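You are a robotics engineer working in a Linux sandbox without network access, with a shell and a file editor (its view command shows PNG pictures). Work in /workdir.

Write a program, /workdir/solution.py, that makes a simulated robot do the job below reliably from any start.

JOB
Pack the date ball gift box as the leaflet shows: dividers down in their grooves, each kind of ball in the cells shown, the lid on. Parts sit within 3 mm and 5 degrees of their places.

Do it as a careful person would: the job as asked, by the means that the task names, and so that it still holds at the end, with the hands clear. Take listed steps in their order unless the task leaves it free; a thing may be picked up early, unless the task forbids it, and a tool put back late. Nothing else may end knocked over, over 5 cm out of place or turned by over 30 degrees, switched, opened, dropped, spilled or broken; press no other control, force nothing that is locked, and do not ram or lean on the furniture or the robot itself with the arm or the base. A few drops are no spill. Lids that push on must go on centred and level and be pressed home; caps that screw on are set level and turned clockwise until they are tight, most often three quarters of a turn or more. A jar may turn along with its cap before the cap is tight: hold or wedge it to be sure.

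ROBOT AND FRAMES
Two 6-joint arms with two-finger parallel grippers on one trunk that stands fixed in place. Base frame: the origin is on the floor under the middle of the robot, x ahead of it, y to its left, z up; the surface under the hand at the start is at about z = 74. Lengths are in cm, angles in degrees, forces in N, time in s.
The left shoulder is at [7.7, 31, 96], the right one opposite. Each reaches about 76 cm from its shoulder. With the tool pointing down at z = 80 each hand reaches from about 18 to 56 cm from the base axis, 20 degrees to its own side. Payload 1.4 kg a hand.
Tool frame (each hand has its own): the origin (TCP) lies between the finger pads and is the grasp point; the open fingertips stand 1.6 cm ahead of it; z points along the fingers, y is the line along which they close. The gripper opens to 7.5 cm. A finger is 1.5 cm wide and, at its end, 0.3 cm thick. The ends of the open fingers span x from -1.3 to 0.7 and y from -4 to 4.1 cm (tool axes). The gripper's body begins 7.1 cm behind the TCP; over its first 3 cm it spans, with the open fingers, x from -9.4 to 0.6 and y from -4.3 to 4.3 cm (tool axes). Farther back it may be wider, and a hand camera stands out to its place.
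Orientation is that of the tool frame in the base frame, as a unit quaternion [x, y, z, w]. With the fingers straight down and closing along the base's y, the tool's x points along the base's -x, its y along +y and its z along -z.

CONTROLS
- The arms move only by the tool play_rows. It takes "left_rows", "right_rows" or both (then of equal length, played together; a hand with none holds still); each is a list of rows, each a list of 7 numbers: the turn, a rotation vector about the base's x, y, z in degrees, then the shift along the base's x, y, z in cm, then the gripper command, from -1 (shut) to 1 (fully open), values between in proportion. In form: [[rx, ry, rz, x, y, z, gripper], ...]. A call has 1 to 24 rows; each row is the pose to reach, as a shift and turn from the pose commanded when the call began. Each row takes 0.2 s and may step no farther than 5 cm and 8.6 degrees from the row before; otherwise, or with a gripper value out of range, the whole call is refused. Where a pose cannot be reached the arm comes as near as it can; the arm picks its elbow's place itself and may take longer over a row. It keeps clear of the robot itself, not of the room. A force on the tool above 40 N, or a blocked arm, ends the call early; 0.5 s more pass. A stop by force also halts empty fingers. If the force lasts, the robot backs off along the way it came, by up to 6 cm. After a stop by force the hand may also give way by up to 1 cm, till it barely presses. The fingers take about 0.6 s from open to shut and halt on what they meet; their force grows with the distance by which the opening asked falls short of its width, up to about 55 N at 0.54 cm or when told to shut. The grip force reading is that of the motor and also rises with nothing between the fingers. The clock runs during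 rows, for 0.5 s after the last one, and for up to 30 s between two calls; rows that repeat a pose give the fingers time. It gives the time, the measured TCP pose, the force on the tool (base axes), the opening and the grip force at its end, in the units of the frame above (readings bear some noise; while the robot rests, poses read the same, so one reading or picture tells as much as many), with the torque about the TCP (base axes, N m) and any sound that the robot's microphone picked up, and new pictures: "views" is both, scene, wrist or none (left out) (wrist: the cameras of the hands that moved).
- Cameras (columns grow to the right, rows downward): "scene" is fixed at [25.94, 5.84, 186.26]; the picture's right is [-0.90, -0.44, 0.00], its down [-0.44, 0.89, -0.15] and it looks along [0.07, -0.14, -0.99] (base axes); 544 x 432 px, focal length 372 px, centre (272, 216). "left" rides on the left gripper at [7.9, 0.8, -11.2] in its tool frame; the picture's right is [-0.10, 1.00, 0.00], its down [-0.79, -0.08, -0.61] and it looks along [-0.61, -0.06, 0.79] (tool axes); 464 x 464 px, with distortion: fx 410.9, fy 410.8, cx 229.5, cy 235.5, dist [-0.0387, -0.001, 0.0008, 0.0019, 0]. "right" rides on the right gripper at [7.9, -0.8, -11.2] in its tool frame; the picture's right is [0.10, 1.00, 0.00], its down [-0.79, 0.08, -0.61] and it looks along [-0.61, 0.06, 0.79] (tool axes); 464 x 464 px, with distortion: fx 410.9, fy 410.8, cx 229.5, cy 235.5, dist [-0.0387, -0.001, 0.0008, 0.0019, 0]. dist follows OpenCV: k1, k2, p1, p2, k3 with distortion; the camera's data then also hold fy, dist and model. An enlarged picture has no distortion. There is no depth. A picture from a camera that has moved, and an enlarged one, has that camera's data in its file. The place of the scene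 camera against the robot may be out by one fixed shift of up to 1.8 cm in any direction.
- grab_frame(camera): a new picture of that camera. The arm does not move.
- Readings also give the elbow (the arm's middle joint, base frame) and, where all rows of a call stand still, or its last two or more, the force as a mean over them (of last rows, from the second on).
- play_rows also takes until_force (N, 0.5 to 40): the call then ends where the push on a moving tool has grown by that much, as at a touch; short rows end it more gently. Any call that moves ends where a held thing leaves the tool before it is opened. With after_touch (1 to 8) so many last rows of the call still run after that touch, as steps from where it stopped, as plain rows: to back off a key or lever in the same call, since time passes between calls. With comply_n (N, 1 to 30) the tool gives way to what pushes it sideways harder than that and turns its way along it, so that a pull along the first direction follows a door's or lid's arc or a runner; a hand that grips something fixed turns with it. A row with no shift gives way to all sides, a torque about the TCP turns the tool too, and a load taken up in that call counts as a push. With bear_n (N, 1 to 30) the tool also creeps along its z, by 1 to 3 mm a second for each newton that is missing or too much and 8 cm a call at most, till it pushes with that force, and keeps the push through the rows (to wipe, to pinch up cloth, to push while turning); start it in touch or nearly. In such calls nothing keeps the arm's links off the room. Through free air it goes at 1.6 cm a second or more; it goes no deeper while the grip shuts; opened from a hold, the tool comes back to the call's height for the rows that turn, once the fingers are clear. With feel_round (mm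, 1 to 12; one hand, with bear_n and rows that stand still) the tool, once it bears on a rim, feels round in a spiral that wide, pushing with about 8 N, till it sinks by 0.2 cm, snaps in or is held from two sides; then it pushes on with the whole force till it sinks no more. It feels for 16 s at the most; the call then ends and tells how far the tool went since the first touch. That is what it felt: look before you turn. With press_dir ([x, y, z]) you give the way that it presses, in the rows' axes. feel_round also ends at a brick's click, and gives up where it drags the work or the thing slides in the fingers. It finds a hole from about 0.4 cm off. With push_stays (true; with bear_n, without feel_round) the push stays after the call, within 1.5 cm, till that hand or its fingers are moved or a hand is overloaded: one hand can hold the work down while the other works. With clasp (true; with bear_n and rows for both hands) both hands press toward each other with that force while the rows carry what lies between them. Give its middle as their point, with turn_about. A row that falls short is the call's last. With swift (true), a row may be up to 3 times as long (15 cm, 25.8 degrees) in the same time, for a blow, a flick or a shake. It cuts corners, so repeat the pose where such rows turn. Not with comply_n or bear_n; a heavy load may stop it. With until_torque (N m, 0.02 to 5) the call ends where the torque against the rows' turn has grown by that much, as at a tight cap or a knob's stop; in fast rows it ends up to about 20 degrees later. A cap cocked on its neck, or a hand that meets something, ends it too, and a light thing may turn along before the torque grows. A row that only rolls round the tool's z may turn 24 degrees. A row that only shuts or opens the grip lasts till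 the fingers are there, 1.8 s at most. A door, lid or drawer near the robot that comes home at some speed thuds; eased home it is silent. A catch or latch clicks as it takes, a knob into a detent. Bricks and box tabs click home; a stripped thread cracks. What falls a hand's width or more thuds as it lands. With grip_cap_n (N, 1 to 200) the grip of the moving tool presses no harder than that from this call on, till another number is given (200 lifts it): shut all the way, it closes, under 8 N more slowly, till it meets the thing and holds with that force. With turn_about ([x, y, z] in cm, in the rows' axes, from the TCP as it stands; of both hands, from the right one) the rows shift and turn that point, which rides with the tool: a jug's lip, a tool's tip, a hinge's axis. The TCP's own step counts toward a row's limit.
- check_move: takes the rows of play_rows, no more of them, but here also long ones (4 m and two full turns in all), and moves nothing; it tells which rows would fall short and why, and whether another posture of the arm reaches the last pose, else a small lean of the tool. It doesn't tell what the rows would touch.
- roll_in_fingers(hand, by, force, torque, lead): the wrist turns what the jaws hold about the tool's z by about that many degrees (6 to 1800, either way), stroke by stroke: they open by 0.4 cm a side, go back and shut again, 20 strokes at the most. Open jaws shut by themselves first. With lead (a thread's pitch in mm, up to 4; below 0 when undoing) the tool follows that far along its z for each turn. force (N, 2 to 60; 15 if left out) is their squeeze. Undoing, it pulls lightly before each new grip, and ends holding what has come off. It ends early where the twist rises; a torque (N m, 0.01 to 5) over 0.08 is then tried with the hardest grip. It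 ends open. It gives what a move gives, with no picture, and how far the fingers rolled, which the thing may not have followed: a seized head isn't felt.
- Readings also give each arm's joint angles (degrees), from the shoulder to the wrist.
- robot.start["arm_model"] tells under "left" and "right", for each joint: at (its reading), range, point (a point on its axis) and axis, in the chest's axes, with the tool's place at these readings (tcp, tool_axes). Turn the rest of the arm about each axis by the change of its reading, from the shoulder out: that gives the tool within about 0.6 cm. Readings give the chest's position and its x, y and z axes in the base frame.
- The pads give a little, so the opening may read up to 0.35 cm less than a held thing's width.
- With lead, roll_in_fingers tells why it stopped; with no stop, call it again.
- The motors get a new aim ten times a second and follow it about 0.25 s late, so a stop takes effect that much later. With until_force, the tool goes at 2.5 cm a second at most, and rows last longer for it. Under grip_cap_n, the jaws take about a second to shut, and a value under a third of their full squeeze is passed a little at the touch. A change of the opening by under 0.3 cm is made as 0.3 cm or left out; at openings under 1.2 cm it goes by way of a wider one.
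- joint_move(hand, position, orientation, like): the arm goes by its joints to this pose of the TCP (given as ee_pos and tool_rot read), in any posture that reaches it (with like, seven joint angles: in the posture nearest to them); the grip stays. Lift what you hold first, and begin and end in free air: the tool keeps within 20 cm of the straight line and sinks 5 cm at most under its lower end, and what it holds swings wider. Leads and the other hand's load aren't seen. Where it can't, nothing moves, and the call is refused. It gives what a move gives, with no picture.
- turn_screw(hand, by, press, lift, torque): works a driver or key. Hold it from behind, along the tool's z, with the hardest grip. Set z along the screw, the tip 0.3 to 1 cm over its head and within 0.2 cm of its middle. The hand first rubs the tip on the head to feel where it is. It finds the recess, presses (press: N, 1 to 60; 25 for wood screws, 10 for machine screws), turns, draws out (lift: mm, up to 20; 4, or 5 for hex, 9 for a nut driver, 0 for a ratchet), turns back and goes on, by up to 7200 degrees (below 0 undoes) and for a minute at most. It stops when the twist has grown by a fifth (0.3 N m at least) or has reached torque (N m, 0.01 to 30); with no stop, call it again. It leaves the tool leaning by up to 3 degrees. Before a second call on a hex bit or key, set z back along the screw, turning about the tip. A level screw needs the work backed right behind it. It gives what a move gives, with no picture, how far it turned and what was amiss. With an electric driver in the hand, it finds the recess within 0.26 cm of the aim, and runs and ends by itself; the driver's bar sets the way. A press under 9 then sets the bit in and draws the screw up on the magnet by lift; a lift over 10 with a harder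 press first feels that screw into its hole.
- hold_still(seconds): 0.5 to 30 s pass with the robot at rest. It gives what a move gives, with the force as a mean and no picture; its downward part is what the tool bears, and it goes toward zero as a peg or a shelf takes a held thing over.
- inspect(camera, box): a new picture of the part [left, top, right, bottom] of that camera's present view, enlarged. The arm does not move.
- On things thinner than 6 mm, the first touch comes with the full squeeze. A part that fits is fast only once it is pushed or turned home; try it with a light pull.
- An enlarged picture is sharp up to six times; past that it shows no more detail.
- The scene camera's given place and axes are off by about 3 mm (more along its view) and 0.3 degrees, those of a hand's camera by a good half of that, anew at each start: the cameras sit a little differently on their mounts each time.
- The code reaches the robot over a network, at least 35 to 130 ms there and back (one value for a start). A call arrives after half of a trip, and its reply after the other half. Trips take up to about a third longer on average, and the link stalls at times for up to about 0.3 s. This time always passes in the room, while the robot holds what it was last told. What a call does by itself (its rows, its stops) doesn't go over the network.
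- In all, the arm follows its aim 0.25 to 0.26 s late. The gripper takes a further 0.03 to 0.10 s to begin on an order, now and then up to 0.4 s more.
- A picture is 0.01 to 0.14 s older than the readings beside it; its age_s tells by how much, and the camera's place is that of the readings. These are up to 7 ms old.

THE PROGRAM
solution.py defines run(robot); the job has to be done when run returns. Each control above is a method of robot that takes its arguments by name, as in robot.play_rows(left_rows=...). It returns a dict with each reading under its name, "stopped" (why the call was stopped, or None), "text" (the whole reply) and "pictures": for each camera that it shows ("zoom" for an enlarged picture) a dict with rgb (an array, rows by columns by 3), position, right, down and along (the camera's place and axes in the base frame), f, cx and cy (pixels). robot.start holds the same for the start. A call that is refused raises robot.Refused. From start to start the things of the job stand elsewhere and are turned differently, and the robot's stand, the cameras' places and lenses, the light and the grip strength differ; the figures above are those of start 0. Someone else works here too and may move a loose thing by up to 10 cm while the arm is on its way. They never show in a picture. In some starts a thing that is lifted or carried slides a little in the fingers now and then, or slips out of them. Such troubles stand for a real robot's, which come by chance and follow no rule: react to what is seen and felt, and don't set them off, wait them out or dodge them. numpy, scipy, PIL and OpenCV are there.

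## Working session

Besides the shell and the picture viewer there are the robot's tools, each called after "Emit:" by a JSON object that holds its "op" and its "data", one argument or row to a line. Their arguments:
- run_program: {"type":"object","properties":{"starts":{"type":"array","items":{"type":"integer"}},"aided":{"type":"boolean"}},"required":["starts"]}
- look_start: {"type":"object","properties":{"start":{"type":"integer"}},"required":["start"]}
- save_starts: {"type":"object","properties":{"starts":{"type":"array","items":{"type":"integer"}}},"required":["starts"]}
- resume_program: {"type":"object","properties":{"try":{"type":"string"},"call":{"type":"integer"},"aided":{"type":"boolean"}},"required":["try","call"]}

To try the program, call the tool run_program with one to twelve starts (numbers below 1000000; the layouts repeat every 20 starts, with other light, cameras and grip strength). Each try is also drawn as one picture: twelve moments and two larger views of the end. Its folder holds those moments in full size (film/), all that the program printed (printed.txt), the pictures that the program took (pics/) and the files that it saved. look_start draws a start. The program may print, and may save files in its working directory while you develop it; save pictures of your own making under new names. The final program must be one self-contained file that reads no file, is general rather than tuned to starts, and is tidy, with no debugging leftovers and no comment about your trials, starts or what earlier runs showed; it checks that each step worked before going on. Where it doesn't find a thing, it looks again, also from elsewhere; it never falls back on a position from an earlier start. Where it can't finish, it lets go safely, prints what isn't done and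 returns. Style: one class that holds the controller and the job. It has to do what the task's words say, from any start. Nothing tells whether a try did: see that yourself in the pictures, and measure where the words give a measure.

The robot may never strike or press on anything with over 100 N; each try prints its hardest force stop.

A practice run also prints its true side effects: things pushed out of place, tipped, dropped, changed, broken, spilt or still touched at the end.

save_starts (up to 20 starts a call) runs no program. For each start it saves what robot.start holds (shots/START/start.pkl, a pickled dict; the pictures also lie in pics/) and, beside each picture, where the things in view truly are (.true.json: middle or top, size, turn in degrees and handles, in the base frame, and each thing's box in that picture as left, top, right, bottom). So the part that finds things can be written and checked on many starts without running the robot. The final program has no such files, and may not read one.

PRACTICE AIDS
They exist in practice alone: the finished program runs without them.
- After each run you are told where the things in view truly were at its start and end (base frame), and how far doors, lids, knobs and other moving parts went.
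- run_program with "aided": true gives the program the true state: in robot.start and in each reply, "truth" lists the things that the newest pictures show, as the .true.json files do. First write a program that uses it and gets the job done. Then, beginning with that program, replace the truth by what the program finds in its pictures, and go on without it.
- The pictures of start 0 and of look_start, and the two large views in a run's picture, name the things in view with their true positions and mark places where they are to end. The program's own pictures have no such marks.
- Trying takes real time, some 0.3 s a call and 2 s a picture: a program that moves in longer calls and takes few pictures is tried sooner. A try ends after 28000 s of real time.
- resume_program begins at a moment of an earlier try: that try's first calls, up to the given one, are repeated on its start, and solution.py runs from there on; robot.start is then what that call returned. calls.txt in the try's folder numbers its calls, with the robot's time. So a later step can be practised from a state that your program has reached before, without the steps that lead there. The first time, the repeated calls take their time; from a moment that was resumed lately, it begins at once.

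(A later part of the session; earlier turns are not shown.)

```bash
cd /workdir && cat src/a_geometry.py src/b_models.py
```

```text
"""Pack the date ball gift box: dividers, balls by the leaflet's key, lid.

Each part is a model made of blocks, fitted to the edges in the pictures. The fit also tells where
the hands truly are, so every close move is steered by what the cameras see. While one hand sets a
divider or the lid, the other hand's camera watches from the side. Lengths are in cm, angles in degrees.
"""
from collections import Counter
from contextlib import suppress
from functools import partial
from itertools import product
from types import SimpleNamespace as Bag

import cv2
import numpy as np
from scipy.spatial.transform import Rotation as Rot

TABLE_Z = 74.0
PITCH, FLOOR, RIM = 4.6, 0.8, 3.0                # the box: cell size, height of its floor and its rim
CARD_HEIGHT, LONG_HALF, SHORT_HALF = 2.2, 14.0, 4.8
RACK_TOP, RACK_PITCH = 1.2, 3.09
LID_HEIGHT, KNOB_HEIGHT, LID_REST = 4.0, 2.2, 0.9
BALL_RADIUS, BALL_Z = 1.66, TABLE_Z + 1.85       # a ball lies on the table or on the thin tray
CELLS = np.array([(x, y, FLOOR + 1.6) for x in (PITCH / 2, -PITCH / 2) for y in PITCH * np.arange(2.5, -3, -1)])
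FULL_OPENING, FINGER_TIP, ARM_GAP, LEAST_BEND = 7.5, 1.6, 6.0, 24
TIP_OUTLINE = np.array([(0.72, 0.42, 0), (0.61, 0.23, 1.5), (0.53, 0, 1.5), (-0.8, 0.04, 1.6)])
PLAIN, WOOD, RED, BLANK = range(4)               # what a block is made of; BLANK only hides things
STEP_NEEDED = np.array([0.13, 0.10, 0.10])       # least step of redness, warmth, brightness at an edge
KINDS = ["coconut", "plain date", "sesame", "pistachio"]
PRINTED_TONES = np.array([(0.1, 0.12, -0.3), (0.32, 0.35, -1.3), (0.2, 0.37, -0.6), (0.08, 0.39, -0.9)])  # against paper
BALL_GRIP, FULL_GRIP, BALL_OPENING, BALL_TILTS = 1.5, 200, 4.8, np.arange(-14, 36, 7)
BALL_IN_HAND, KNOB_IN_HAND = np.array([-0.15, 0, 0.85]), np.array([-0.3, 0, 0.7])
CARD_HEAD_START, LID_HEAD_START = 0.45, 0.25     # by so much the end that a slanting way would carry astray goes in first
JOINTS = [0, 1, 3, 4, 5, 6]
SHOULDER, ELBOW = 1, 2                           # the shoulder raises and lowers the hand most exactly
JOINT_DRAG = np.array([0.22, 0.8, 0.48, 0.5, 0.55, 0.36])       # first guess of each joint's dead band
JOINT_SCATTER = np.array([0.07, 0.06, 0.13, 0.15, 0.13, 0.11])  # how exactly each joint can be set
JOINT_RUN_UP = np.array([0.3, 0.3, 0.4, 0.7, 0.6, 0.5])         # the shortest move that ends so exactly
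JOINT_STIFFNESS = np.array([80, 80, 80, 10, 10, 10])            # N m per radian
HAND_SPHERES = np.array([(0, 0, -0.5, 3.5), (-2.5, 0, -4, 4.5), (-1.5, 0, -8.5, 5), (-7, 0, -8.5, 5),
                         (-4.4, 0, -14, 5), (7.9, 0, -11.2, 3)])
UP = np.array([0.0, 0.0, 1.0])

# How far a fit may move a body: turns about, then shifts along, its own axes.
HAND_SLACK = (2.0, 2.0, 2.0, 0.6, 0.6, 0.6)
RESTING_SLACK = (0.01, 0.01, 0.7, 0.3, 0.3, 0.005)
FALLEN_SLACK = (3.0, 8.0, 1.0, 0.5, 0.5, 1.0)
RACKED_SLACK = (10.0, 0.1, 0.6, 0.2, 0.06, 0.01)
SEATED_SLACK = (1.0, 0.1, 0.3, 0.07, 0.04, 0.02)
PINCHED_SLACK = (0.5, 3.0, 0.5, 0.4, 0.15, 0.4)
KNOB_SLACK = (1.5, 1.5, 2.0, 0.3, 0.3, 0.3)
GROOVED_SLACK = (1.0, 2.0, 0.3, 0.07, 0.06, 0.5)


# ---------------------------------------------------------------- geometry

def frame(pos=(0, 0, 0), yaw=0.0, pitch=0.0, roll=0.0):
    T = np.eye(4)
    T[:3, :3] = Rot.from_euler("ZYX", [yaw, pitch, roll], degrees=True).as_matrix()
    T[:3, 3] = pos
    return T


def tool_frame(pos, yaw=0.0, tilt=0.0):
    """Fingers down, leaning forward by tilt in the direction yaw, with the camera behind them."""
    return frame(pos, yaw, 180 - tilt)


def turn(rotvec):
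    return cv2.Rodrigues(np.radians(np.asarray(rotvec, float)))[0]


def inv(T):
    return np.linalg.inv(T)


def apply(T, points):
    return np.asarray(points, float) @ T[:3, :3].T + T[:3, 3]


def gap(A, B):
    """Turn and shift that take pose A to pose B, in the outer axes."""
    return np.r_[Rot.from_matrix(B[:3, :3] @ A[:3, :3].T).as_rotvec(degrees=True), B[:3, 3] - A[:3, 3]]


def moved(T, step):
    M = np.eye(4)
    M[:3, :3] = turn(step[:3]) @ T[:3, :3]
    M[:3, 3] = T[:3, 3] + step[3:]
    return M


def raised(T, height):
    return frame(height * UP) @ T


def levelled(T, pivot=0.0):
    """The same pose turned upright about a point at this height in it."""
    return raised(frame(apply(T, pivot * UP), yaw_of(T)), -pivot)


def yaw_of(T):
    return np.degrees(np.arctan2(T[1, 0], T[0, 0]))


def bearing(vector):
    return np.degrees(np.arctan2(vector[1], vector[0]))


def wrap(angle, period=360):
    return (angle + period / 2) % period - period / 2


def norm(v):
    return np.linalg.norm(v, axis=-1)


def unit(v):
    return v / np.maximum(norm(v), 1e-9)[..., None]


def forward(arm, q):
    """Tool pose, Jacobian (per degree) and joint places of an arm at these joint angles."""
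    R, p = arm.chest[:3, :3], arm.chest[:3, 3]
    axes, places = [], []
    for axis, point, angle in zip(arm.axes, arm.points, q - arm.zero):
        axes.append(R @ axis)
        places.append(R @ point + p)
        R = R @ turn(axis * angle)
        p = places[-1] - R @ point
    T = np.eye(4)
    T[:3, :3], T[:3, 3] = R @ arm.tool[:3, :3], R @ arm.tool[:3, 3] + p
    axes, places = np.array(axes), np.array(places)
    return T, np.vstack([axes.T, np.radians(1) * np.cross(axes, T[:3, 3] - places).T]), places


def inverse(arm, goal, q, margin=2.0):
    """Joint angles for a pose, and by how much it is missed. The place counts for more than the turn."""
    weight = np.array([1, 1, 1, 5, 5, 5])
    low, high = arm.limits[:, 0] + margin, arm.limits[:, 1] - margin
    q = np.clip(q, low, high)
    for _ in range(40):
        T, J, _ = forward(arm, q)
        miss, J = gap(T, goal) * weight, J * weight[:, None]
        step = np.linalg.solve(J.T @ J + 1e-3 * np.eye(6), J.T @ miss)
        J = J * ~(((q <= low) & (step < 0)) | ((q >= high) & (step > 0)))
        step = np.linalg.solve(J.T @ J + 1e-3 * np.eye(6), J.T @ miss)
        q = np.clip(q + step * min(1, 20 / max(np.abs(step).max(), 1e-9)), low, high)
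        if np.abs(step).max() < 1e-3:
            break
    return q, norm(miss)


def arm_spheres(arm, q):
    """Centres and radii of spheres that cover an arm from its elbow on."""
    T, _, places = forward(arm, q)
    links = np.vstack([np.linspace(places[2], places[3], 5), places[4]])
    return np.vstack([apply(T, HAND_SPHERES[:, :3]), links]), np.r_[HAND_SPHERES[:, 3], [5] * 6]


def arms_gap(arm, q, other, other_q):
    (a, a_radii), (b, b_radii) = arm_spheres(arm, q), arm_spheres(other, other_q)
    return (norm(a[:, None] - b) - a_radii[:, None] - b_radii).min()


def body_gap(arm, T):
    """The room that a hand at this pose has from the robot's mounting plate, trunk and shoulder."""
    centres = apply(T, HAND_SPHERES[:, :3])
    x, y, z = apply(inv(arm.chest), centres).T
    gaps = [norm(np.maximum(np.c_[x, np.abs(y), z] - corner, 0)) for corner in ((17.3, 99, -11.7), (17.3, 10, -6))]
    return (np.array(gaps + [norm((centres - arm.base)[:, :2]) - 6.5]) - HAND_SPHERES[:, 3]).min() - 1.7


def tip_frame(pos, yaw=0.0, tilt=0.0):
    """The tool's pose when the fingertips are at pos."""
    return tool_frame(pos, yaw, tilt) @ frame((0, 0, -FINGER_TIP))


def holding(point, in_hand, yaw, tilt):
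    """The tool's pose when this point of the hand is at that point."""
    return tool_frame(point, yaw, tilt) @ frame(-in_hand)


def lowest_tip(tilt):
    """The point of the fingertips' edge that is lowest at this tilt, in the tool frame."""
    return np.array([np.clip(tilt / 20 - 0.15, -0.8, 0.5), 0, FINGER_TIP])


def paced(start, poses):
    """The same poses, with more put between those that lie too far apart for a row."""
    rows = []
    for T in poses:
        step = gap(start, T)
        n = int(max(norm(step[:3]) / 8.2, norm(step[3:]) / 4.6)) + 1
        rows += [moved(start, step * k / n) for k in range(1, n + 1)]
        start = T
    return rows


def rest_angles(arm, goal):
    """Joint angles from which a pose is best sought: the elbow up, the arm swung toward it."""
    side, radial = np.sign(arm.axes[0][2]), bearing(goal[:3, 3] - arm.base)
    return np.array([side * radial, 35, 75, 60, 90, side * wrap(radial - bearing(goal[:3, 1]) + 90)])


def swing(arm, T):
    return np.kron(np.eye(2), frame(yaw=bearing(T[:3, 3] - arm.base))[:3, :3])


def slant(arm, T):
    """How far a thing at this pose moves along its own x and y for each cm that the shoulder raises it."""
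    r = (T[:3, 3] - arm.base) @ T[:3, :3]
    return r[:2] * -r[2] / norm(r[:2]) ** 2


def true_pose(arm, read):
    """Where the hand is when its motors read this pose. The error swings round with the arm."""
    return moved(read, swing(arm, read) @ arm.bias)


def read_pose(arm, true):
    read = true
    for _ in range(3):
        read = moved(true, -swing(arm, read) @ arm.bias)
    return read


def viewpoint(arm, target, heading, elevation, distance):
    """The pose of a hand whose camera has the target in the upper part of its picture, clear of the fingers."""
    sight = arm.hand.mount[:3, :3] @ unit(np.array([0, -0.3, 1]))
    T = tool_frame((0, 0, 0), heading, 90 - elevation - np.degrees(np.arctan2(-sight[0], sight[2])))
    T[:3, 3] = target - T[:3, :3] @ (arm.hand.mount[:3, 3] + distance * sight)
    return T

# ---------------------------------------------------------------- models of the parts

def block(x, y, z, stuff, bevel=0.0):
    return [min(x), min(y), min(z), max(x), max(y), max(z), stuff, bevel]


def make_shape(blocks, ends=(), step=0.8):
    """A model made of blocks, with points strung along its edges. The ends are the points by which it is lined up."""
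    blocks = np.array(blocks, float)
    rows = []
    for b, a in product(blocks, range(3)):
        length = b[3 + a] - b[a]
        if b[6] == BLANK or length < 0.22:
            continue
        n = max(1, round(length / (step if length > 3 else step / 2)))
        for signs, k in product(product((-1, 1), repeat=2), range(n)):
            outward = np.insert(signs, a, 0)
            point = (b[:3] + b[3:6] + outward * (b[3:6] - b[:3])) / 2
            point[a] = b[a] + length * (k + 0.5) / n
            rows.append([*point, *np.eye(3)[a], *outward, length / n, b[6], b[7]])
    rows = np.array(rows).reshape(-1, 12)
    points, axes, outward = rows[:, :3], rows[:, 3:6], rows[:, 6:9]
    across, filled = np.cross(axes, outward), 0
    for probe in (outward, -outward, across, -across):
        p = (points + 0.01 * probe)[:, None]
        within = ((p > blocks[:, :3]) & (p < blocks[:, 3:6])).all(2)
        filled = filled + (within & (blocks[:, 6] == rows[:, 10:11])).any(1)
    rows = rows[filled % 2 == 1]
    return Bag(blocks=blocks, points=rows[:, :3], axes=rows[:, 3:6], outward=rows[:, 6:9], span=rows[:, 9],
               stuff=rows[:, 10], bevel=rows[:, 11], ends=np.array(list(ends), float))


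def between(half, cuts, width):
    """The stretches that remain of -half..half when slots of this width are cut at these places."""
    ends = [-half] + [c + s * width / 2 for c in cuts for s in (-1, 1)] + [half]
    return list(zip(ends[::2], ends[1::2]))


def box_shape():
    blocks = [block((-5.8, 5.8), (-15, 15), (0, FLOOR), WOOD, 0.1)]
    for s in (-1, 1):
        blocks += [block((s * 4.9, s * 5.3), (-14.5, 14.5), (FLOOR, RIM), WOOD, 0.05),
                   block((-4.9, 4.9), (s * 14.1, s * 14.5), (FLOOR, RIM), WOOD, 0.05)]
        for z, width in (((FLOOR, RIM - 0.2), 0.42), ((RIM - 0.2, RIM), 0.62)):
            blocks += [block((s * 4.6, s * 4.9), y, z, WOOD) for y in between(14.1, PITCH * np.arange(-2, 3), width)]
            blocks += [block(x, (s * 13.8, s * 14.1), z, WOOD) for x in between(4.6, [0], width)]
    return make_shape(blocks)


def divider_shape(long):
    """Along x, standing on z = 0. The long one has five slots from above, a short one has one from below."""
    half, cuts = (LONG_HALF, PITCH * np.arange(-2, 3)) if long else (SHORT_HALF, [0])
    layers = [((0, 1.07), [], 0), ((1.07, 2.0), cuts, 0.42), ((2.0, CARD_HEIGHT), cuts, 0.62)]
    blocks = [block(x, (-0.145, 0.145), z if long else CARD_HEIGHT - np.array(z), RED)
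              for z, slots, width in layers for x in between(half, slots, width)]
    return make_shape(blocks, [(-half, 0, 0), (half, 0, 0)], 0.6)


def rack_shape():
    middle = -2.5 * RACK_PITCH
    blocks = [block((-14.85, 14.85), (middle - 9.38, middle + 9.38), (0, RACK_TOP), WOOD, 0.3)]
    for s, y in product((-1, 1), between(9.25, RACK_PITCH * np.arange(-2.5, 3), 0.6)):
        blocks.append(block((s * 2.2, s * 3.4), middle + np.array(y), (RACK_TOP, RACK_TOP + 0.7), WOOD))
    return make_shape(blocks)


def lid_shape():
    top = LID_HEIGHT
    blocks = [block((-5.73, 5.73), (-0.8, 0.8), (top, top + 0.03), WOOD),
              block((-1.3, 1.3), (-1.3, 1.3), (top, top + KNOB_HEIGHT), BLANK)]
    for s in (-1, 1):
        blocks += [block((s * 5.4, s * 5.7), (-14.9, 14.9), (0, top), RED),
                   block((-5.4, 5.4), (s * 14.6, s * 14.9), (0, top), RED),
                   block((s * 4.2, s * 5.4), (-14.6, 14.6), (top - 0.3, top), RED),
                   block((-4.2, 4.2), (s * 13.4, s * 14.6), (top - 0.3, top), RED),
                   block((s * 5.7, s * 5.73), (-0.8, 0.8), (0, top), WOOD)]
    return make_shape(blocks, product((-5.4, 5.4), (-14.6, 14.6), [0]))


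def ball_shape():
    return make_shape([block((-r, r), (-r, r), (-h, h), BLANK) for r, h in ((1.7, 0.6), (1.2, 1.6))], [(0, 0, 0)])


def gripper_hulls(width, own):
    """Corners of convex pieces that cover a gripper, in its tool frame."""
    sections = [(1.9, -1.0, 0.8, 0.5), (-1.6, -3.0, 1.1, 1.15), (-5.2, -5.4, 1.5, 2.8), (-7.1, -9.4, 1.6, 3.1)]
    hulls = [[(x, s * (width / 2 + y), z) for z, front, back, thick in pair for x in (front, back) for y in (-0.2, thick)]
             for s in (-1, 1) for pair in zip(sections, sections[1:])]
    hulls.append(list(product((-9.4, -0.5 if own else 1.6), (-5.2, 5.2), (-6.6, -10.2))))
    return hulls if own else hulls + [list(product((-8, -1), (-3.5, 3.5), (-10, -22))),
                                      list(product((-1, 10), (-3, 3), (-9, -14)))]


def body(name, shape, local, parent=None, slack=None, kind=None):
    """Something with a pose, which may ride on another body."""
    return Bag(name=name, shape=shape, local=local, parent=parent, slack=slack, kind=kind, seen=False)


def pose_of(thing):
    return thing.local if thing.parent is None else pose_of(thing.parent) @ thing.local


def rides_on(thing, other):
    return thing is other or (thing.parent is not None and rides_on(thing.parent, other))


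def attach(thing, parent, slack):
    pose = pose_of(thing)
    thing.parent, thing.slack = parent, slack
    thing.local = pose if parent is None else inv(pose_of(parent)) @ pose
```

```bash
cd /workdir && cat src/c_vision.py src/cc_balls.py
```

```text
# ---------------------------------------------------------------- pictures

def camera_frame(picture):
    T = np.eye(4)
    T[:3, :3] = Rot.from_matrix(np.c_[picture["right"], picture["down"], picture["along"]]).as_matrix()
    T[:3, 3] = picture["position"]
    return T


def make_view(picture, eye, hands=(), clutter=()):
    """A picture, with the body that its camera rides on, and the hands and things that may block its sight."""
    view = Bag(rgb=np.asarray(picture["rgb"], np.float32), eye=eye, hands=hands, clutter=clutter,
               dist=picture.get("dist"), f=np.array([picture["f"], picture.get("fy", picture["f"])], float),
               centre=np.array([picture["cx"], picture["cy"]]) - 0.5)
    return aimed(view)


def aimed(view):
    """Bring the camera's pose and the mask of the grippers up to date."""
    view.pose = pose_of(view.eye) @ view.eye.mount
    view.blind = np.zeros(view.rgb.shape[:2], np.uint8)
    for hand in view.hands:
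        for corners in gripper_hulls(hand.width, hand is view.eye):
            pixels, depth = project(view, apply(hand.local, corners))
            if depth.min() > 1:
                cv2.fillConvexPoly(view.blind, cv2.convexHull(pixels.astype(np.int32)), 255)
    return view


def project(view, points):
    """Pixels and depths of points given in the base frame."""
    p = (np.asarray(points, float) - view.pose[:3, 3]) @ view.pose[:3, :3]
    xy = p[..., :2] / np.maximum(p[..., 2:], 0.01)
    if view.dist is not None:
        k1, k2, p1, p2 = view.dist[:4]
        x, y = np.clip(xy[..., 0], -1.5, 1.5), np.clip(xy[..., 1], -1.5, 1.5)
        r2 = x * x + y * y
        k = 1 + k1 * r2 + k2 * r2 * r2
        xy = np.stack([x * k + 2 * p1 * x * y + p2 * (r2 + 2 * x * x),
                       y * k + 2 * p2 * x * y + p1 * (r2 + 2 * y * y)], -1)
    return xy * view.f + view.centre, p[..., 2]


def rays(view, pixels):
    xy = (np.asarray(pixels, float).reshape(-1, 2) - view.centre) / view.f
    if view.dist is not None:
        xy = cv2.undistortPoints(xy[:, None], np.eye(3), np.asarray(view.dist, float))[:, 0]
    return unit(np.c_[xy, np.ones(len(xy))] @ view.pose[:3, :3].T)


def at_height(view, pixels, z):
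    eye, sight = view.pose[:3, 3], rays(view, pixels)
    return eye + sight * ((z - eye[2]) / np.minimum(sight[:, 2], -1e-3))[:, None]


def inside(view, pixels, margin=0):
    h, w = view.rgb.shape[:2]
    return ((pixels >= margin) & (pixels <= np.array([w - 1, h - 1]) - margin)).all(-1)


def sample(image, pixels):
    flat = np.clip(pixels.reshape(-1, 2), -9, 9999).astype(np.float32)
    grid = np.vstack([flat, np.zeros((1024 - len(flat) % 1024, 2), np.float32)]).reshape(-1, 1024, 2)
    out = cv2.remap(image, grid, None, cv2.INTER_LINEAR, borderMode=cv2.BORDER_REPLICATE)
    return out.reshape((-1,) + image.shape[2:])[:len(flat)].reshape(pixels.shape[:-1] + image.shape[2:])


def tones(rgb):
    """Redness, warmth and log brightness of colours."""
    r, g, b = rgb[..., 0] + 4, rgb[..., 1] + 4, rgb[..., 2] + 4
    return np.stack([(r - g) / (r + g), (r - b) / (r + b), np.log(r + g + b)], -1)


def is_red(t):
    return (t[..., 0] > 0.3) & (t[..., 1] < t[..., 0] + 0.18)


def is_wood(t):
    return (t[..., 1] > 0.14) & (t[..., 1] > t[..., 0] + 0.06)


def cast(origin, dirs, parts):
    """What rays meet first: the distance, the stuff, and the axis of the face."""
    dist, stuff, face = np.full(len(dirs), 1e3), np.full(len(dirs), PLAIN), np.full(len(dirs), 2)
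    for part in parts:
        pose, b = pose_of(part), part.shape.blocks.astype(np.float32)
        o, d = apply(inv(pose), origin).astype(np.float32), (dirs @ pose[:3, :3]).astype(np.float32)
        d = 1 / np.where(np.abs(d) < 1e-7, 1e-7, d)
        t0, t1 = d * (b[:, :3].min(0) - o), d * (b[:, 3:6].max(0) - o)
        some = np.flatnonzero(np.minimum(t0, t1).max(1) < np.maximum(t0, t1).min(1))
        t0, t1 = (d[some].T[:, :, None] * (corner - o).T[:, None] for corner in (b[:, :3], b[:, 3:6]))
        near = np.minimum(t0, t1)
        enter = near.max(0)
        enter = np.where((enter < np.maximum(t0, t1).min(0)) & (enter > 0), enter, 1e4)
        rows, first = np.arange(len(some)), enter.argmin(1)
        hit = enter[rows, first] < dist[some]
        rows, first, some = rows[hit], first[hit], some[hit]
        dist[some], stuff[some], face[some] = enter[rows, first], b[first, 6], near[:, rows, first].argmax(0)
    return dist, stuff, face


def subset(bag, keep):
    return Bag(**{name: value[keep] for name, value in vars(bag).items()})


def edges(view, parts):
    """The edges that a view should show, and the step of tone expected across each."""
    eye, found = view.pose[:3, 3], []
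    solids = parts + [thing for thing in view.clutter if not any(thing is part for part in parts)]
    for i, part in enumerate(parts):
        s, pose = part.shape, pose_of(part)
        sight = unit(s.points - apply(inv(pose), eye))
        side = np.cross(sight, s.axes)
        facing = (sight * s.outward < 0).sum(1)
        outline = unit(side) * np.sign((side * s.outward).sum(1))[:, None]
        rounded = s.points + s.bevel[:, None] * (np.where(facing[:, None] == 1, outline, unit(s.outward)) - s.outward)
        e = Bag(sharp=apply(pose, s.points), point=apply(pose, rounded), side=unit(side) @ pose[:3, :3].T,
                along=s.axes @ pose[:3, :3].T, span=s.span, own=s.stuff, part=np.full(len(side), i))
        found.append(subset(e, (facing > 0) & (norm(side) > 0.15)))
    e = Bag(**{name: np.concatenate([vars(f)[name] for f in found]) for name in vars(found[0])})
    e.pixel, e.depth = project(view, e.point)
    e = subset(e, inside(view, e.pixel, 4) & (e.depth > 3) & (sample(view.blind, e.pixel) == 0))
    e = subset(e, cast(eye, unit(e.sharp - eye), solids)[0] > norm(e.sharp - eye) - 0.06)
    e.scale, far = view.f[0] / e.depth, norm(e.sharp - eye)
    off = e.side * np.maximum(0.04, 1.2 / e.scale)[:, None]
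    (d0, s0, f0), (d1, s1, f1) = (cast(eye, unit(e.sharp + s * off - eye), solids) for s in (-1, 1))
    seen = ((d0 < far + 0.6) & (s0 == e.own)) | ((d1 < far + 0.6) & (s1 == e.own))
    seen &= (np.minimum(d0, d1) > far - 0.6) & (s0 != BLANK) & (s1 != BLANK)
    recess = (f0 == f1) & (f0 != 2) & (s0 == WOOD) & (np.abs(d0 - d1) > 0.22)
    e.tone = np.select([(s0 == RED) != (s1 == RED), s0 != s1, (f0 != f1) | recess], [0, 1, 2], -1)
    e.sign = np.select([e.tone == 0, e.tone == 1, recess], [2 * (s1 == RED) - 1, 2 * (s1 == WOOD) - 1, np.sign(d0 - d1)],
                       1 * (f1 == 2) - 1 * (f0 == 2))
    e.stuff = np.c_[s0, s1]
    e = subset(e, seen & (e.tone >= 0))
    tangent = (project(view, e.point + 0.05 * e.along)[0] - e.pixel) / 0.05
    e.normal = unit(tangent)[:, ::-1] * [1, -1]
    e.normal *= np.sign(((project(view, e.point + 0.05 * e.side)[0] - e.pixel) * e.normal).sum(1))[:, None]
    e.half = unit(tangent) * np.minimum(0.35 * e.span * norm(tangent), 9)[:, None]
    return e


def measure(view, e, reach):
    """Up to three offsets across each edge, within reach, where the picture has the expected step."""
    r = int(np.clip(reach * np.median(e.scale), 2, 60)) + 3
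    across, rows = np.arange(-r, r + 1), np.arange(len(e.pixel))
    line = e.pixel[:, None] + across[None, :, None] * e.normal[:, None]
    colour = sample(view.rgb, line[:, :, None] + np.linspace(-1, 1, 7)[:, None] * e.half[:, None, None]).mean(2)
    slope = norm(colour[:, 2:] - colour[:, :-2])
    before, at, after = slope[:, 1:-3], slope[:, 2:-2], slope[:, 3:-1]
    t = tones(colour)
    sides = t[:, 1:-5], t[:, 5:-1]
    step = (sides[1] - sides[0])[rows, :, e.tone]
    step = np.where(e.sign[:, None] == 0, np.abs(step), step * e.sign[:, None]) / STEP_NEEDED[e.tone, None]
    good = (at > before) & (at >= after) & (at > 5) & (step > 1) & inside(view, line[:, 3:-3], 3)
    good &= sample(view.blind, line[:, 3:-3]) == 0
    for side, other, stuff in zip(sides, sides[::-1], e.stuff.T[:, :, None]):
        good &= np.select([stuff == RED, stuff == WOOD, e.tone[:, None] == 1],
                          [is_red(side), is_wood(side), side[..., 1] < 0.55 * other[..., 1]], True)
    offset = across[3:-3] + 0.5 * (before - after) / np.minimum(before - 2 * at + after, -1e-6)
    merit = np.where(good, at * np.minimum(step, 2), 0)
    best = np.argsort(-merit, axis=1)[:, :3]
    merit, offset = merit[rows[:, None], best], offset[rows[:, None], best]
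    return np.where(merit > 0.3 * merit[:, :1], offset, 1e3)


def fit(views, parts, reaches, rigid=False):
    """Move the parts and the cameras, each within its slack, till the models lie on the pictures' edges.

    With rigid, the parts that ride on the first stay as they are on it.
    Each part and view is told how many of its edge points were found, and what share of the expected ones.
    """
    free = [view.eye for view in views] + (parts[:1] if rigid else parts)
    bodies = list({id(b): b for b in free if b.slack is not None}.values())
    start = [b.local.copy() for b in bodies]
    stiff = np.diag(1 / np.concatenate([b.slack for b in bodies]) ** 2)
    for item in parts + views:
        item.found, item.share = 0, 0.0
    for reach in reaches:
        rows = []
        for k, view in enumerate(views):
            e = edges(aimed(view), parts)
            e = subset(e, (e.tone < 2) | (reach < 0.4) | ((e.span < 0.65) & (reach < 1.2)))
            if not len(e.pixel):
                continue
            offsets = measure(view, e, reach)
            lateral = ((e.pixel - view.centre) / view.f * e.normal).sum(1)
            pull = np.c_[e.normal, -lateral] * e.scale[:, None] @ view.pose[:3, :3].T
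            columns = []
            for b in bodies:
                T = pose_of(b)
                share = np.array([rides_on(p, b) for p in parts], float)[e.part] - rides_on(view.eye, b)
                twist = np.radians(1) * np.cross(e.point - T[:3, 3], pull)
                columns.append(share[:, None] * np.c_[twist @ T[:3, :3], pull @ T[:3, :3]])
            rows.append((np.hstack(columns), offsets, e.scale, e.part, np.full(len(offsets), k), e.tone))
        if not rows:
            return
        J, offsets, scale, owner, source, tone = (np.concatenate(column) for column in zip(*rows))
        drift = np.concatenate([gap(np.eye(4), inv(T) @ b.local) for b, T in zip(bodies, start)])
        x = np.zeros(len(drift))
        for shrink in (1.5, 1.2, 1.0, 0.8, 0.65, 0.5, 0.4, 0.4):
            miss = offsets - (J @ x)[:, None]
            miss = miss[np.arange(len(miss)), np.abs(miss).argmin(1)]
            weight = np.clip(1 - (miss / np.maximum(reach * shrink * scale, 1.2)) ** 2, 0, 1) ** 2
            weight /= 0.5 ** 2 + (max(0.03, 0.3 * reach) * scale) ** 2
            x = np.linalg.solve(J.T @ (J * weight[:, None]) + stiff, J.T @ (weight * (miss + J @ x)) - stiff @ drift)
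        for b, step in zip(bodies, x.reshape(-1, 6)):
            b.local = b.local @ moved(np.eye(4), step)
    counted = np.where(np.array([part.name == "box" for part in parts])[owner], tone > 0, tone < 2)
    for items, index in ((parts, owner), (views, source)):
        for i, item in enumerate(items):
            item.found = int((counted & (index == i) & (weight > 0)).sum())
            item.share = item.found / max((counted & (index == i)).sum(), 1)
    for view in views:
        aimed(view)


def step_maps(view, spread):
    """For redness and warmth and twelve directions: whether the picture has such a step close by."""
    t = tones(cv2.GaussianBlur(view.rgb, (0, 0), 0.8))
    kernel = cv2.getStructuringElement(cv2.MORPH_ELLIPSE, (2 * spread + 1,) * 2)
    maps = []
    for k, kind in enumerate((is_red(t), is_wood(t))):
        dx, dy = (cv2.Sobel(np.ascontiguousarray(t[..., k]), cv2.CV_32F, *order) for order in ((1, 0), (0, 1)))
        strength = np.clip(np.hypot(dx, dy) / (3 * STEP_NEEDED[k]) - 0.4, 0, 1)
        strength *= cv2.dilate(kind.astype(np.uint8), np.ones((5, 5), np.uint8))
        angle = np.degrees(np.arctan2(dy, dx))
        for direction in range(0, 360, 30):
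            near = cv2.dilate(strength * (np.abs(wrap(angle - direction)) < 27), kernel)
            maps.append(cv2.GaussianBlur(near, (0, 0), 0.5 * spread))
    return np.array(maps)


def seek(view, parts, span, swing, step):
    """Level poses of a group of parts, within span and swing of the first one's, that suit the outlines best."""
    pose = pose_of(parts[0])
    e = edges(aimed(view), parts)
    e = subset(e, e.tone < 2)
    if len(e.pixel) < 15:
        return []
    e = subset(e, np.unique(np.linspace(0, len(e.pixel) - 1, 140).astype(int)))
    maps = step_maps(view, int(np.clip(0.5 * step * np.median(e.scale), 1, 12)))
    shifts = np.array(list(product(np.arange(-span, span + 1e-6, step), repeat=2)))
    shifts = np.c_[shifts, np.zeros(len(shifts))]
    results = []
    for yaw in np.linspace(-swing, swing, 2 * int(swing / (4 * step)) + 3):
        about = frame(pose[:3, 3], yaw) @ frame(-pose[:3, 3])
        points = apply(about, e.point)
        tangent = project(view, apply(about, e.point + 0.05 * e.along))[0] - project(view, points)[0]
        angle = bearing((e.normal * e.sign[:, None]).T) + bearing(tangent.T) - bearing(e.half.T)
        pixel = project(view, points + shifts[:, None])[0]
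        within = inside(view, pixel)
        x, y = np.moveaxis(np.where(within[..., None], pixel + 0.5, 0).astype(int), -1, 0)
        score = (maps[12 * e.tone + np.round(angle / 30).astype(int) % 12, y, x] * within).mean(1)
        results += [(score[k], frame(shifts[k]) @ about @ pose) for k in np.argsort(-score)[:40]]
    best = []
    for score, T in sorted(results, key=lambda result: -result[0]):
        if len(best) < 3 and all(norm(T[:3, 3] - other[:3, 3]) > 1.5 for _, other in best):
            best.append((score, T))
    return best


# ---------------------------------------------------------------- balls and the leaflet's key

def edge_field(view, faint):
    """The doubled direction of the change of colour at each pixel: of length near 1 where it is more than faint."""
    colour = cv2.GaussianBlur(np.log(view.rgb + 20), (0, 0), 0.9)
    dx, dy = (cv2.Sobel(colour, cv2.CV_32F, *order, scale=1 / 8) for order in ((1, 0), (0, 1)))
    xx, xy, yy = (dx * dx).sum(2), (dx * dy).sum(2), (dy * dy).sum(2)
    return np.dstack([xx - yy, 2 * xy]) / (xx + yy + faint * np.sqrt(xx + yy) + 1e-6)[..., None]


def rings(view, centres, radii, count):
    """Pixels along spokes round these centres, which spokes are in sight, and their directions."""
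    sight = unit(centres - view.pose[:3, 3])
    u, angles = unit(np.cross(sight, view.pose[:3, 0])), np.linspace(0, 2 * np.pi, count, endpoint=False)[:, None]
    spokes = np.cos(angles) * u[..., None, :] + np.sin(angles) * np.cross(sight, u)[..., None, :]
    pixels = project(view, centres[..., None, None, :] + np.array(radii)[:, None] * spokes[..., None, :])[0]
    return pixels, (inside(view, pixels, 2) & (sample(view.blind, pixels) == 0)).all(-1), spokes


def roundness(field, pixels):
    """How well the picture's edges run round the rings, from -1 to 1 for each of their pixels."""
    tangent = unit(np.roll(pixels, 1, -3) - np.roll(pixels, -1, -3))
    (x, y), (cos, sin) = np.moveaxis(tangent, -1, 0), np.moveaxis(sample(field, pixels), -1, 0)
    return (y * y - x * x) * cos - 2 * x * y * sin


def outline(view, centre):
    """Fit a circle to the ball near this centre. Its size in the picture tells how far off it is."""
    eye, offsets, field = view.pose[:3, 3], np.linspace(-0.5, 0.5, 51), edge_field(view, 0.05)
    grid = np.array(list(product(np.linspace(-1, 1, 11), np.linspace(-1, 1, 11), np.linspace(-0.4, 0.4, 5))))
    for reach in (0.3, 0.1, 0.04):
        pixels, clear, spokes = rings(view, centre, BALL_RADIUS + offsets, 72)
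        if clear.mean() < 0.35:
            return None
        match, axes = np.maximum(roundness(field, pixels)[clear], 0) ** 2, spokes[[0, 18]]
        at = np.interp(reach * (grid[:, :2] @ axes @ spokes[clear].T + grid[:, 2:]), offsets, np.arange(51))
        best = reach * grid[np.interp(at + 51 * np.arange(len(match)), np.arange(match.size), match.ravel()).sum(1).argmax()]
        centre = eye + (centre + best[:2] @ axes - eye) * BALL_RADIUS / (BALL_RADIUS + best[2])
    pixels, clear, _ = rings(view, centre, BALL_RADIUS + np.linspace(-0.1, 0.1, 5), 72)
    if (roundness(edge_field(view, 0.004), pixels)[clear].max(1) > 0.72).sum() < 0.7 * max(clear.sum(), 32):
        return None
    return centre


def trace(views, centre, reach):
    """The place, within reach of this centre, where a ball suits the edges of all views best; and how well in each."""
    grid = np.array(list(product(np.linspace(-1, 1, 11), repeat=3)))
    fields = [cv2.GaussianBlur(edge_field(view, 0.05), (0, 0), 0.03 * view.f[0] / norm(centre - view.pose[:3, 3]))
              for view in views]
    for share in (1, 0.3):
        centres = centre + share * grid * reach
        match = [roundness(field, rings(view, centres, [BALL_RADIUS], 60)[0]) for view, field in zip(views, fields)]
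        match = (np.maximum(match, 0) ** 2).mean((2, 3))
        best = match.sum(0).argmax()
        centre = centres[best]
    return centre, match[:, best]


def fingertip_shift(views):
    """How far the fingertips are, in these views of one hand, from where its camera's given place has them."""
    edge = np.vstack([np.linspace(a, b, n, endpoint=False) for a, b, n in zip(TIP_OUTLINE, TIP_OUTLINE[1:], (14, 6, 14))])
    hand, field = views[-1].eye, np.mean([edge_field(view, 0.03) for view in views], 0)
    tips, shift = np.array([(edge + (0, hand.width / 2, 0)) * (1, side, 1) for side in (-1, 1)]), np.zeros(3)
    for reach in (0.9, 0.3, 0.1):
        shifts = shift + reach * np.array(list(product(np.linspace(-1, 1, 13), repeat=3)))
        pixels = project(views[-1], apply(hand.local, tips + shifts[:, None, None]))[0]
        match = roundness(cv2.GaussianBlur(field, (0, 0), 2.5 * reach), pixels[..., None, :])[..., 1:-1, 0]
        shift = shifts[((np.maximum(match, 0) ** 2).mean((1, 2)) - 0.1 * norm(shifts) ** 2).argmax()]
    return shift


def kind_of(view, centre):
    """Which kind a ball is. The light's cast shows on the grey around it, and shifts redness half as far as warmth."""
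    colour = sample(view.rgb, rings(view, centre, BALL_RADIUS * np.linspace(0.1, 1.6, 16), 72)[0])
    redness, warmth, _ = tones(colour[:, :7].mean((0, 1)))
    hue, grey = redness - warmth / 2, np.percentile(tones(colour[:, -4:])[..., 1], 25)
    return KINDS.index("pistachio" if hue < -0.075 else "coconut" if warmth - grey / 2 < 0.14 else
                       "sesame" if hue < -0.005 else "plain date")


def pinpoint(guess, spread, sightings):
    """A ball's centre from a guess and from (camera, centre) pairs. These tell the direction better than the range."""
    weight = np.diag(1 / np.array(spread) ** 2)
    moment = weight @ guess
    for eye, centre in sightings:
        along = np.outer(*[unit(centre - eye)] * 2)
        more = (np.eye(3) - along) / (0.005 * norm(centre - eye)) ** 2 + along / (0.025 * norm(centre - eye)) ** 2
        weight, moment = weight + more, moment + more @ centre
    return np.linalg.solve(weight, moment)


def spot_balls(view, near=None, span=0.0):
    """The centres of the balls that lie about in a view, all or those within a span of a point."""
    middle = at_height(view, view.centre * [1, 0.5], BALL_Z)[0] if near is None else near
    size = view.f[0] / norm(middle - view.pose[:3, 3])
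    grid = np.arange(0, len(view.rgb), max(2.0, 0.2 * size))
    centres = at_height(view, np.array(list(product(grid, grid))), middle[2])
    centres = centres[norm(centres - view.pose[:3, 3]) < 70]
    if near is not None:
        centres = centres[norm(centres - near) < span]
    pixels, clear, _ = rings(view, centres, [BALL_RADIUS], 24)
    match = roundness(cv2.GaussianBlur(edge_field(view, 0.01), (0, 0), 0.08 * size), pixels)[..., 0]
    score = (match * clear).sum(1) / np.maximum(clear.sum(1), 16)
    balls = []
    while len(score) and score.max() > (0.4 if near is None else 0.25):
        balls.append(outline(view, centres[score.argmax()]))
        score[norm(centres - centres[score.argmax()]) < 2.8] = 0
    return [centre for centre in balls if centre is not None]


def spot_rims(view):
    """Points along the long straight edges in a view, such as the tray's rim, and a little beyond their ends."""
    found = cv2.createLineSegmentDetector().detect(view.rgb.mean(2).astype(np.uint8))[0].reshape(-1, 2, 2)
    start, end = (at_height(view, found[:, k], TABLE_Z + 1.2) for k in (0, 1))
    long, beyond = (norm(end - start) > 3.5) & (sample(view.blind, found.mean(1)) == 0), 2 * unit(end - start)
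    return np.linspace((start - beyond)[long], (end + beyond)[long], 60).reshape(-1, 3)


def read_key(view):
    """The kind of ball that the leaflet's picture from above shows in each cell, or None."""
    ink = (tones(cv2.GaussianBlur(view.rgb, (0, 0), 1))[..., 1] > 0.24).astype(np.uint8)
    ink = cv2.morphologyEx(ink, cv2.MORPH_CLOSE, np.ones((3, 3), np.uint8))
    plan = np.float32([(5.8, 15), (-5.8, 15), (5.8, -15), (-5.8, -15)])
    disc = np.array([p for p in product(np.linspace(-1, 1, 7), repeat=2) if norm(np.array(p)) <= 1])
    least, key = 0.055, None
    for contour in cv2.findContours(ink, cv2.RETR_LIST, cv2.CHAIN_APPROX_SIMPLE)[0]:
        corners = cv2.approxPolyDP(cv2.convexHull(contour), 0.03 * cv2.arcLength(contour, True), True)[:, 0]
        if len(corners) != 4 or cv2.contourArea(contour) < 1200 or not inside(view, corners, 3).all():
            continue
        sight = rays(view, corners)
        sides = np.argsort(-bearing(sight.T)).reshape(2, 2)
        order = [k for side in sides for k in side[np.argsort(-sight[side, 2])]]
        warp = cv2.getPerspectiveTransform(plan, np.float32(corners[order]))
        cells, paper = (tones(np.median(sample(view.rgb, cv2.perspectiveTransform(np.float32(points), warp)), 1))
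                        for points in (CELLS[:, None, :2] + disc, [plan * (1.5, 0.8)]))
        for gain in np.linspace(0.8, 1.25, 10):
            unlike = norm((gain * (cells - paper)[:, None] - PRINTED_TONES) * (1.6, 1, 0.2))
            if unlike.min(1).max() < least:
                least, key = unlike.min(1).max(), unlike.argmin(1).tolist()
    return key
```

```bash
cd /workdir && cat devtail.py && cat build.py && ls runs | tail -12 && grep -n "checkpoint" runs/039_start41/dev.txt | tail -2
```

```text
# ---- development harness
import pickle, time, copy, os
np.set_printoptions(precision=2, suppress=True, linewidth=170)
_N = [0]
_P = [None]
def draw(view, parts, k=1):
    im = cv2.resize(view.rgb.astype(np.uint8), None, fx=k, fy=k, interpolation=cv2.INTER_CUBIC)
    e = edges(aimed(view), parts)
    for p, h, t in zip(e.pixel, e.half, e.tone):
        a, b = ((p - 0.5 * h + .5) * k - .5) * 16, ((p + 0.5 * h + .5) * k - .5) * 16
        cv2.line(im, tuple(a.astype(int)), tuple(b.astype(int)), [(0, 255, 0), (0, 0, 255), (0, 255, 255)][t], 1, cv2.LINE_AA, 4)
    return im
_fit = fit
def fit(views, parts, reaches, *a, **k):
    n = _N[0] = _N[0] + 1
    keep = [v.rgb for v in views]
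    for v in views: v.rgb = v.rgb.astype(np.uint8)
    pickle.dump((views, parts, reaches, a, k), open(f'fit{n:03d}.pkl', 'wb'))
    for v, r in zip(views, keep): v.rgb = r
    before = [v.eye.local for v in views]; t = time.process_time()
    out = _fit(views, parts, reaches, *a, **k)
    print(f' fit{n:03d} c{_P[0].robot.n} {time.process_time()-t:.1f}s', ' '.join(f'{p.name[:3]}:{p.found}/{p.share:.2f}' for p in parts[:1]+parts[1:][-1:]),
          *[f'{v.eye.name[0]}={v.share:.2f}{gap(b, v.eye.local)}' for b, v in zip(before, views)])
    cv2.imwrite(f'fit{n:03d}.jpg', np.hstack([draw(v, parts) for v in views if v.rgb.shape[0] == 464])[..., ::-1])
    return out
class Spy:
    def __init__(s, robot): s.r, s.start, s.Refused, s.n, s.log = robot, robot.start, robot.Refused, 0, []
    def __getattr__(s, name):
        def call(**kw):
            if name == 'play_rows' and s.__dict__.get('drop') is not None:
                key = [k for k in kw if k.endswith('_rows')][0]; rows = kw[key] = [list(r) for r in kw[key]]
                far = np.array([norm(np.array(r[3:5])) for r in rows])
                if far[-1] > 5 and rows[0][6] == -1:
                    k = int(np.argmax(far >= s.drop * far[-1])); s.drop = None; print('DROP at row', k, 'of', len(rows))
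                    for r in rows[max(k - 1, 0):k + 1]: r[6] = 0.6
            r = getattr(s.r, name)(**kw); s.n += 1
            if r.get('stopped') or 'out of reach' in r['text']: print(' !!', s.n, name, r['stopped'], [l for l in r['text'].split('\n') if 'reach' in l or 'stop' in l])
            s.log.append((name, kw, {k: v for k, v in r.items() if k != 'pictures'}))
            if 'left_ee_pos' in r: s.last = r
            if r.get('truth'):
                s.truth = r['truth']; s.box = [b for b in s.truth if b['name'] == 'wooden gift box'] or s.__dict__.get('box')
            return r
        return call
_drive = Packer.drive
def drive(self, arm, path, free):
    q0 = arm.q; ok = _drive(self, arm, path, free)
    if VERBOSE: print(f'  {arm.name[0]} c{self.robot.n} dq{path[-1]-q0} err{arm.q-path[-1]} xyz{(arm.read-forward(arm,path[-1])[0])[:3,3]}', 'sd', round(arm.sag[1],2), round(arm.drag[1],2))
    return ok
Packer.drive = drive
VERBOSE = True
_offset, _landing, _bear = Packer.offset, Packer.landing, Packer.bear
def true_offset(P, part, place):
    t = getattr(P.robot, '__dict__', {}).get('truth') or []
    box = P.robot.__dict__.get('box')
    if not box or part.kind is None: return []
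    B = frame((*box[0]['centre'][:2], 74), wrap(box[0]['yaw'] + 90, 180)) @ place
    c = [apply(inv(B), b['centre']) for b in t if 'ball' in b['name']]
    return ['true', min(c, key=norm)] if c and min(map(norm, c)) < 3 else []
def offset(self, part, place):
    import sys
    o = _offset(self, part, place); who = sys._getframe(1).f_code.co_name
    if who not in ('landing', 'line_up', 'enter'): print(who, o.ravel(), *true_offset(self, part, place))
    return o
def landing(self, *a):
    import sys
    r = _landing(self, *a)
    if sys._getframe(1).f_code.co_name == 'line_up': print('align', round(r[0], 2), r[1].ravel())
    return r
def bear(self, arm, goal, force, point):
    r = _bear(self, arm, goal, force, point); print('bear', force, np.array(self.robot.last[arm.name + '_ft_force']), gap(goal, arm.read)); return r
Packer.offset, Packer.landing, Packer.bear = offset, landing, bear
_sink = Packer.sink
def sink(self, arm, angle):
    _sink(self, arm, angle); self.sunk = True
_watch = Packer.watch
def watch(self, arm, part, coarse=False):
    r = _watch(self, arm, part, coarse)
    if self.__dict__.pop('sunk', 0) and len(part.shape.points):
        loc = inv(self.box.local) @ pose_of(part); k = [d is part for d in self.dividers]
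        pl = frame((0, 0, RIM)) if part is self.lid else frame((0, 0, RIM), 90) if k[0] else frame((0, PITCH * (k.index(True) - 3), RIM))
        print('enter', _offset(self, part, pl).ravel(), r)
    if not r: print('watch failed')
    return r
Packer.sink, Packer.watch = sink, watch
_take, _let, _survey = Packer.take_ball, Packer.let_go, Packer.survey
def take_ball(self, arm, ball, tilt):
    g, c = self.grasp_on(arm, ball.local[:3, 3], tilt); print('take', arm.name, KINDS[ball.kind], ball.local[:3, 3], tilt, 'turn', round(wrap(bearing(g[:3, 1]) - 90 - bearing(g[:3, 3] - arm.base))), 'cost', round(c)); ok = _take(self, arm, ball, tilt)
    print('took', ok, 'width', arm.hand.width, 'force', self.robot.last[arm.name + '_finger_force'], 'in hand', ball.local[:3, 3]); return ok
def survey(self):
    _survey(self); print('surveyed', len(self.loose()), [(b.kind, *b.local[:2, 3].round().astype(int).tolist()) for b in self.loose()])
Packer.take_ball, Packer.survey = take_ball, survey
_gather, _rescue = Packer.gather, Packer.rescue
def gather(self, ball, cell, headings):
    print('gather', cell, ball.local[:3, 3] - CELLS[cell]); arm = _gather(self, ball, cell, headings)
    if arm: print('gathered', arm.name, arm.hand.width, np.array(self.robot.last[arm.name + '_ft_force']), 'tips', apply(inv(self.box.local) @ arm.hand.local, [(0.5, 0, 1.6), (-0.8, 0, 1.6)]).ravel() - np.tile(CELLS[cell], 2))
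    return arm
def rescue(self):
    checkpoint(self); print('== rescue'); return _rescue(self)
Packer.gather, Packer.rescue = gather, rescue
_tipshift = fingertip_shift
def fingertip_shift(views):
    s = _tipshift(views); print('tips', s, _tipshift(views[:1]), _tipshift(views[1:])); return s
_park = Packer.park
def park(self, arm):
    import sys
    if sys._getframe(1).f_code.co_name == 'travel': print(' !! in the way:', arm.name, self.robot.n)
    _park(self, arm)
Packer.park = park
_pin = pinpoint
def pinpoint(guess, spread, sightings):
    c = _pin(guess, spread, sightings); print(' pin', c, 'seen', *[s - c for e, s in sightings[-2:]]); return c
def keep(P, tag, view):
    v = copy.deepcopy(view); v.rgb = v.rgb.astype(np.uint8)
    pickle.dump(v, open(f'view_{tag}_{P.robot.n:03d}.pkl', 'wb'))
def checkpoint(P):
    r, P.robot = P.robot, None
    pickle.dump((vars(P), _N[0]), open(f'state{r.n:03d}.pkl', 'wb')); P.robot = r
    print('== checkpoint', r.n)
def wrapped(name):
    f = getattr(Packer, name)
    def g(self, *a, **k):
        checkpoint(self); print('==', name, *[x for x in a if isinstance(x, (int, str, tuple, np.integer))])
        return f(self, *a, **k)
    setattr(Packer, name, g)
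for _n in CHECKS:
    if hasattr(Packer, _n): wrapped(_n)
def run(robot):
    import sys
    out, sys.stdout = sys.stdout, open('dev.txt', 'w', buffering=1)
    spy = Spy(robot)
    try:
        if RESUME:
            P = _P[0] = Packer.__new__(Packer); P.packed = {}; state, _N[0] = pickle.load(open(RESUME, 'rb')); vars(P).update(state); P.robot = spy
            for a in P.arms: vars(a).setdefault('least_width', 0)
            spy.n = int(RESUME[-7:-4])
        else:
            P = _P[0] = Packer(spy)
        exec(SCRIPT, {**globals(), "P": P}) if SCRIPT else P.pack()
    except Exception as e:
        import traceback; traceback.print_exc(file=sys.stdout); print('FAILED', repr(e), file=out)
    finally:
        pickle.dump(spy.log, open('log.pkl', 'wb'))
        sys.stdout = out
        print(*[l for l in open('dev.txt') if l.startswith('Stopped')], 'cpu', round(time.process_time()), 'calls', spy.n)
_spot = spot_balls
def spot_balls(view, near=None, span=0.0):
    r = _spot(view, near, span)
    if near is not None and not r:
        view.near = near.copy(), span; keep(_P[0], 'miss', view); print('missed', _P[0].robot.n)
    return r
"""python3 build.py [final] [resume=path] [script=code]"""
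import sys,glob
src=''.join(open(f).read() for f in sorted(glob.glob('/workdir/src/*.py')))
o=dict(a.split('=',1) if '=' in a else (a,True) for a in sys.argv[1:])
if 'final' not in o:
    src+=f"\nRESUME={o.get('resume')!r}\nSCRIPT={o.get('script')!r}\nCHECKS=['set_divider','place_ball','close_lid','relay']\n"+open('/workdir/devtail.py').read()
    if 'quiet' in o: src+="\nVERBOSE=False\n"
open('/workdir/solution.py','w').write(src)
compile(src,'solution.py','exec'); print(len(src.split('\n')),'lines')
038_start50
038_start52
038_start53
038_start54
039_start40
039_start41
039_start42
039_start43
039_start47
039_start50
039_start52
039_start53
868:== checkpoint 597
906:== checkpoint 624
```

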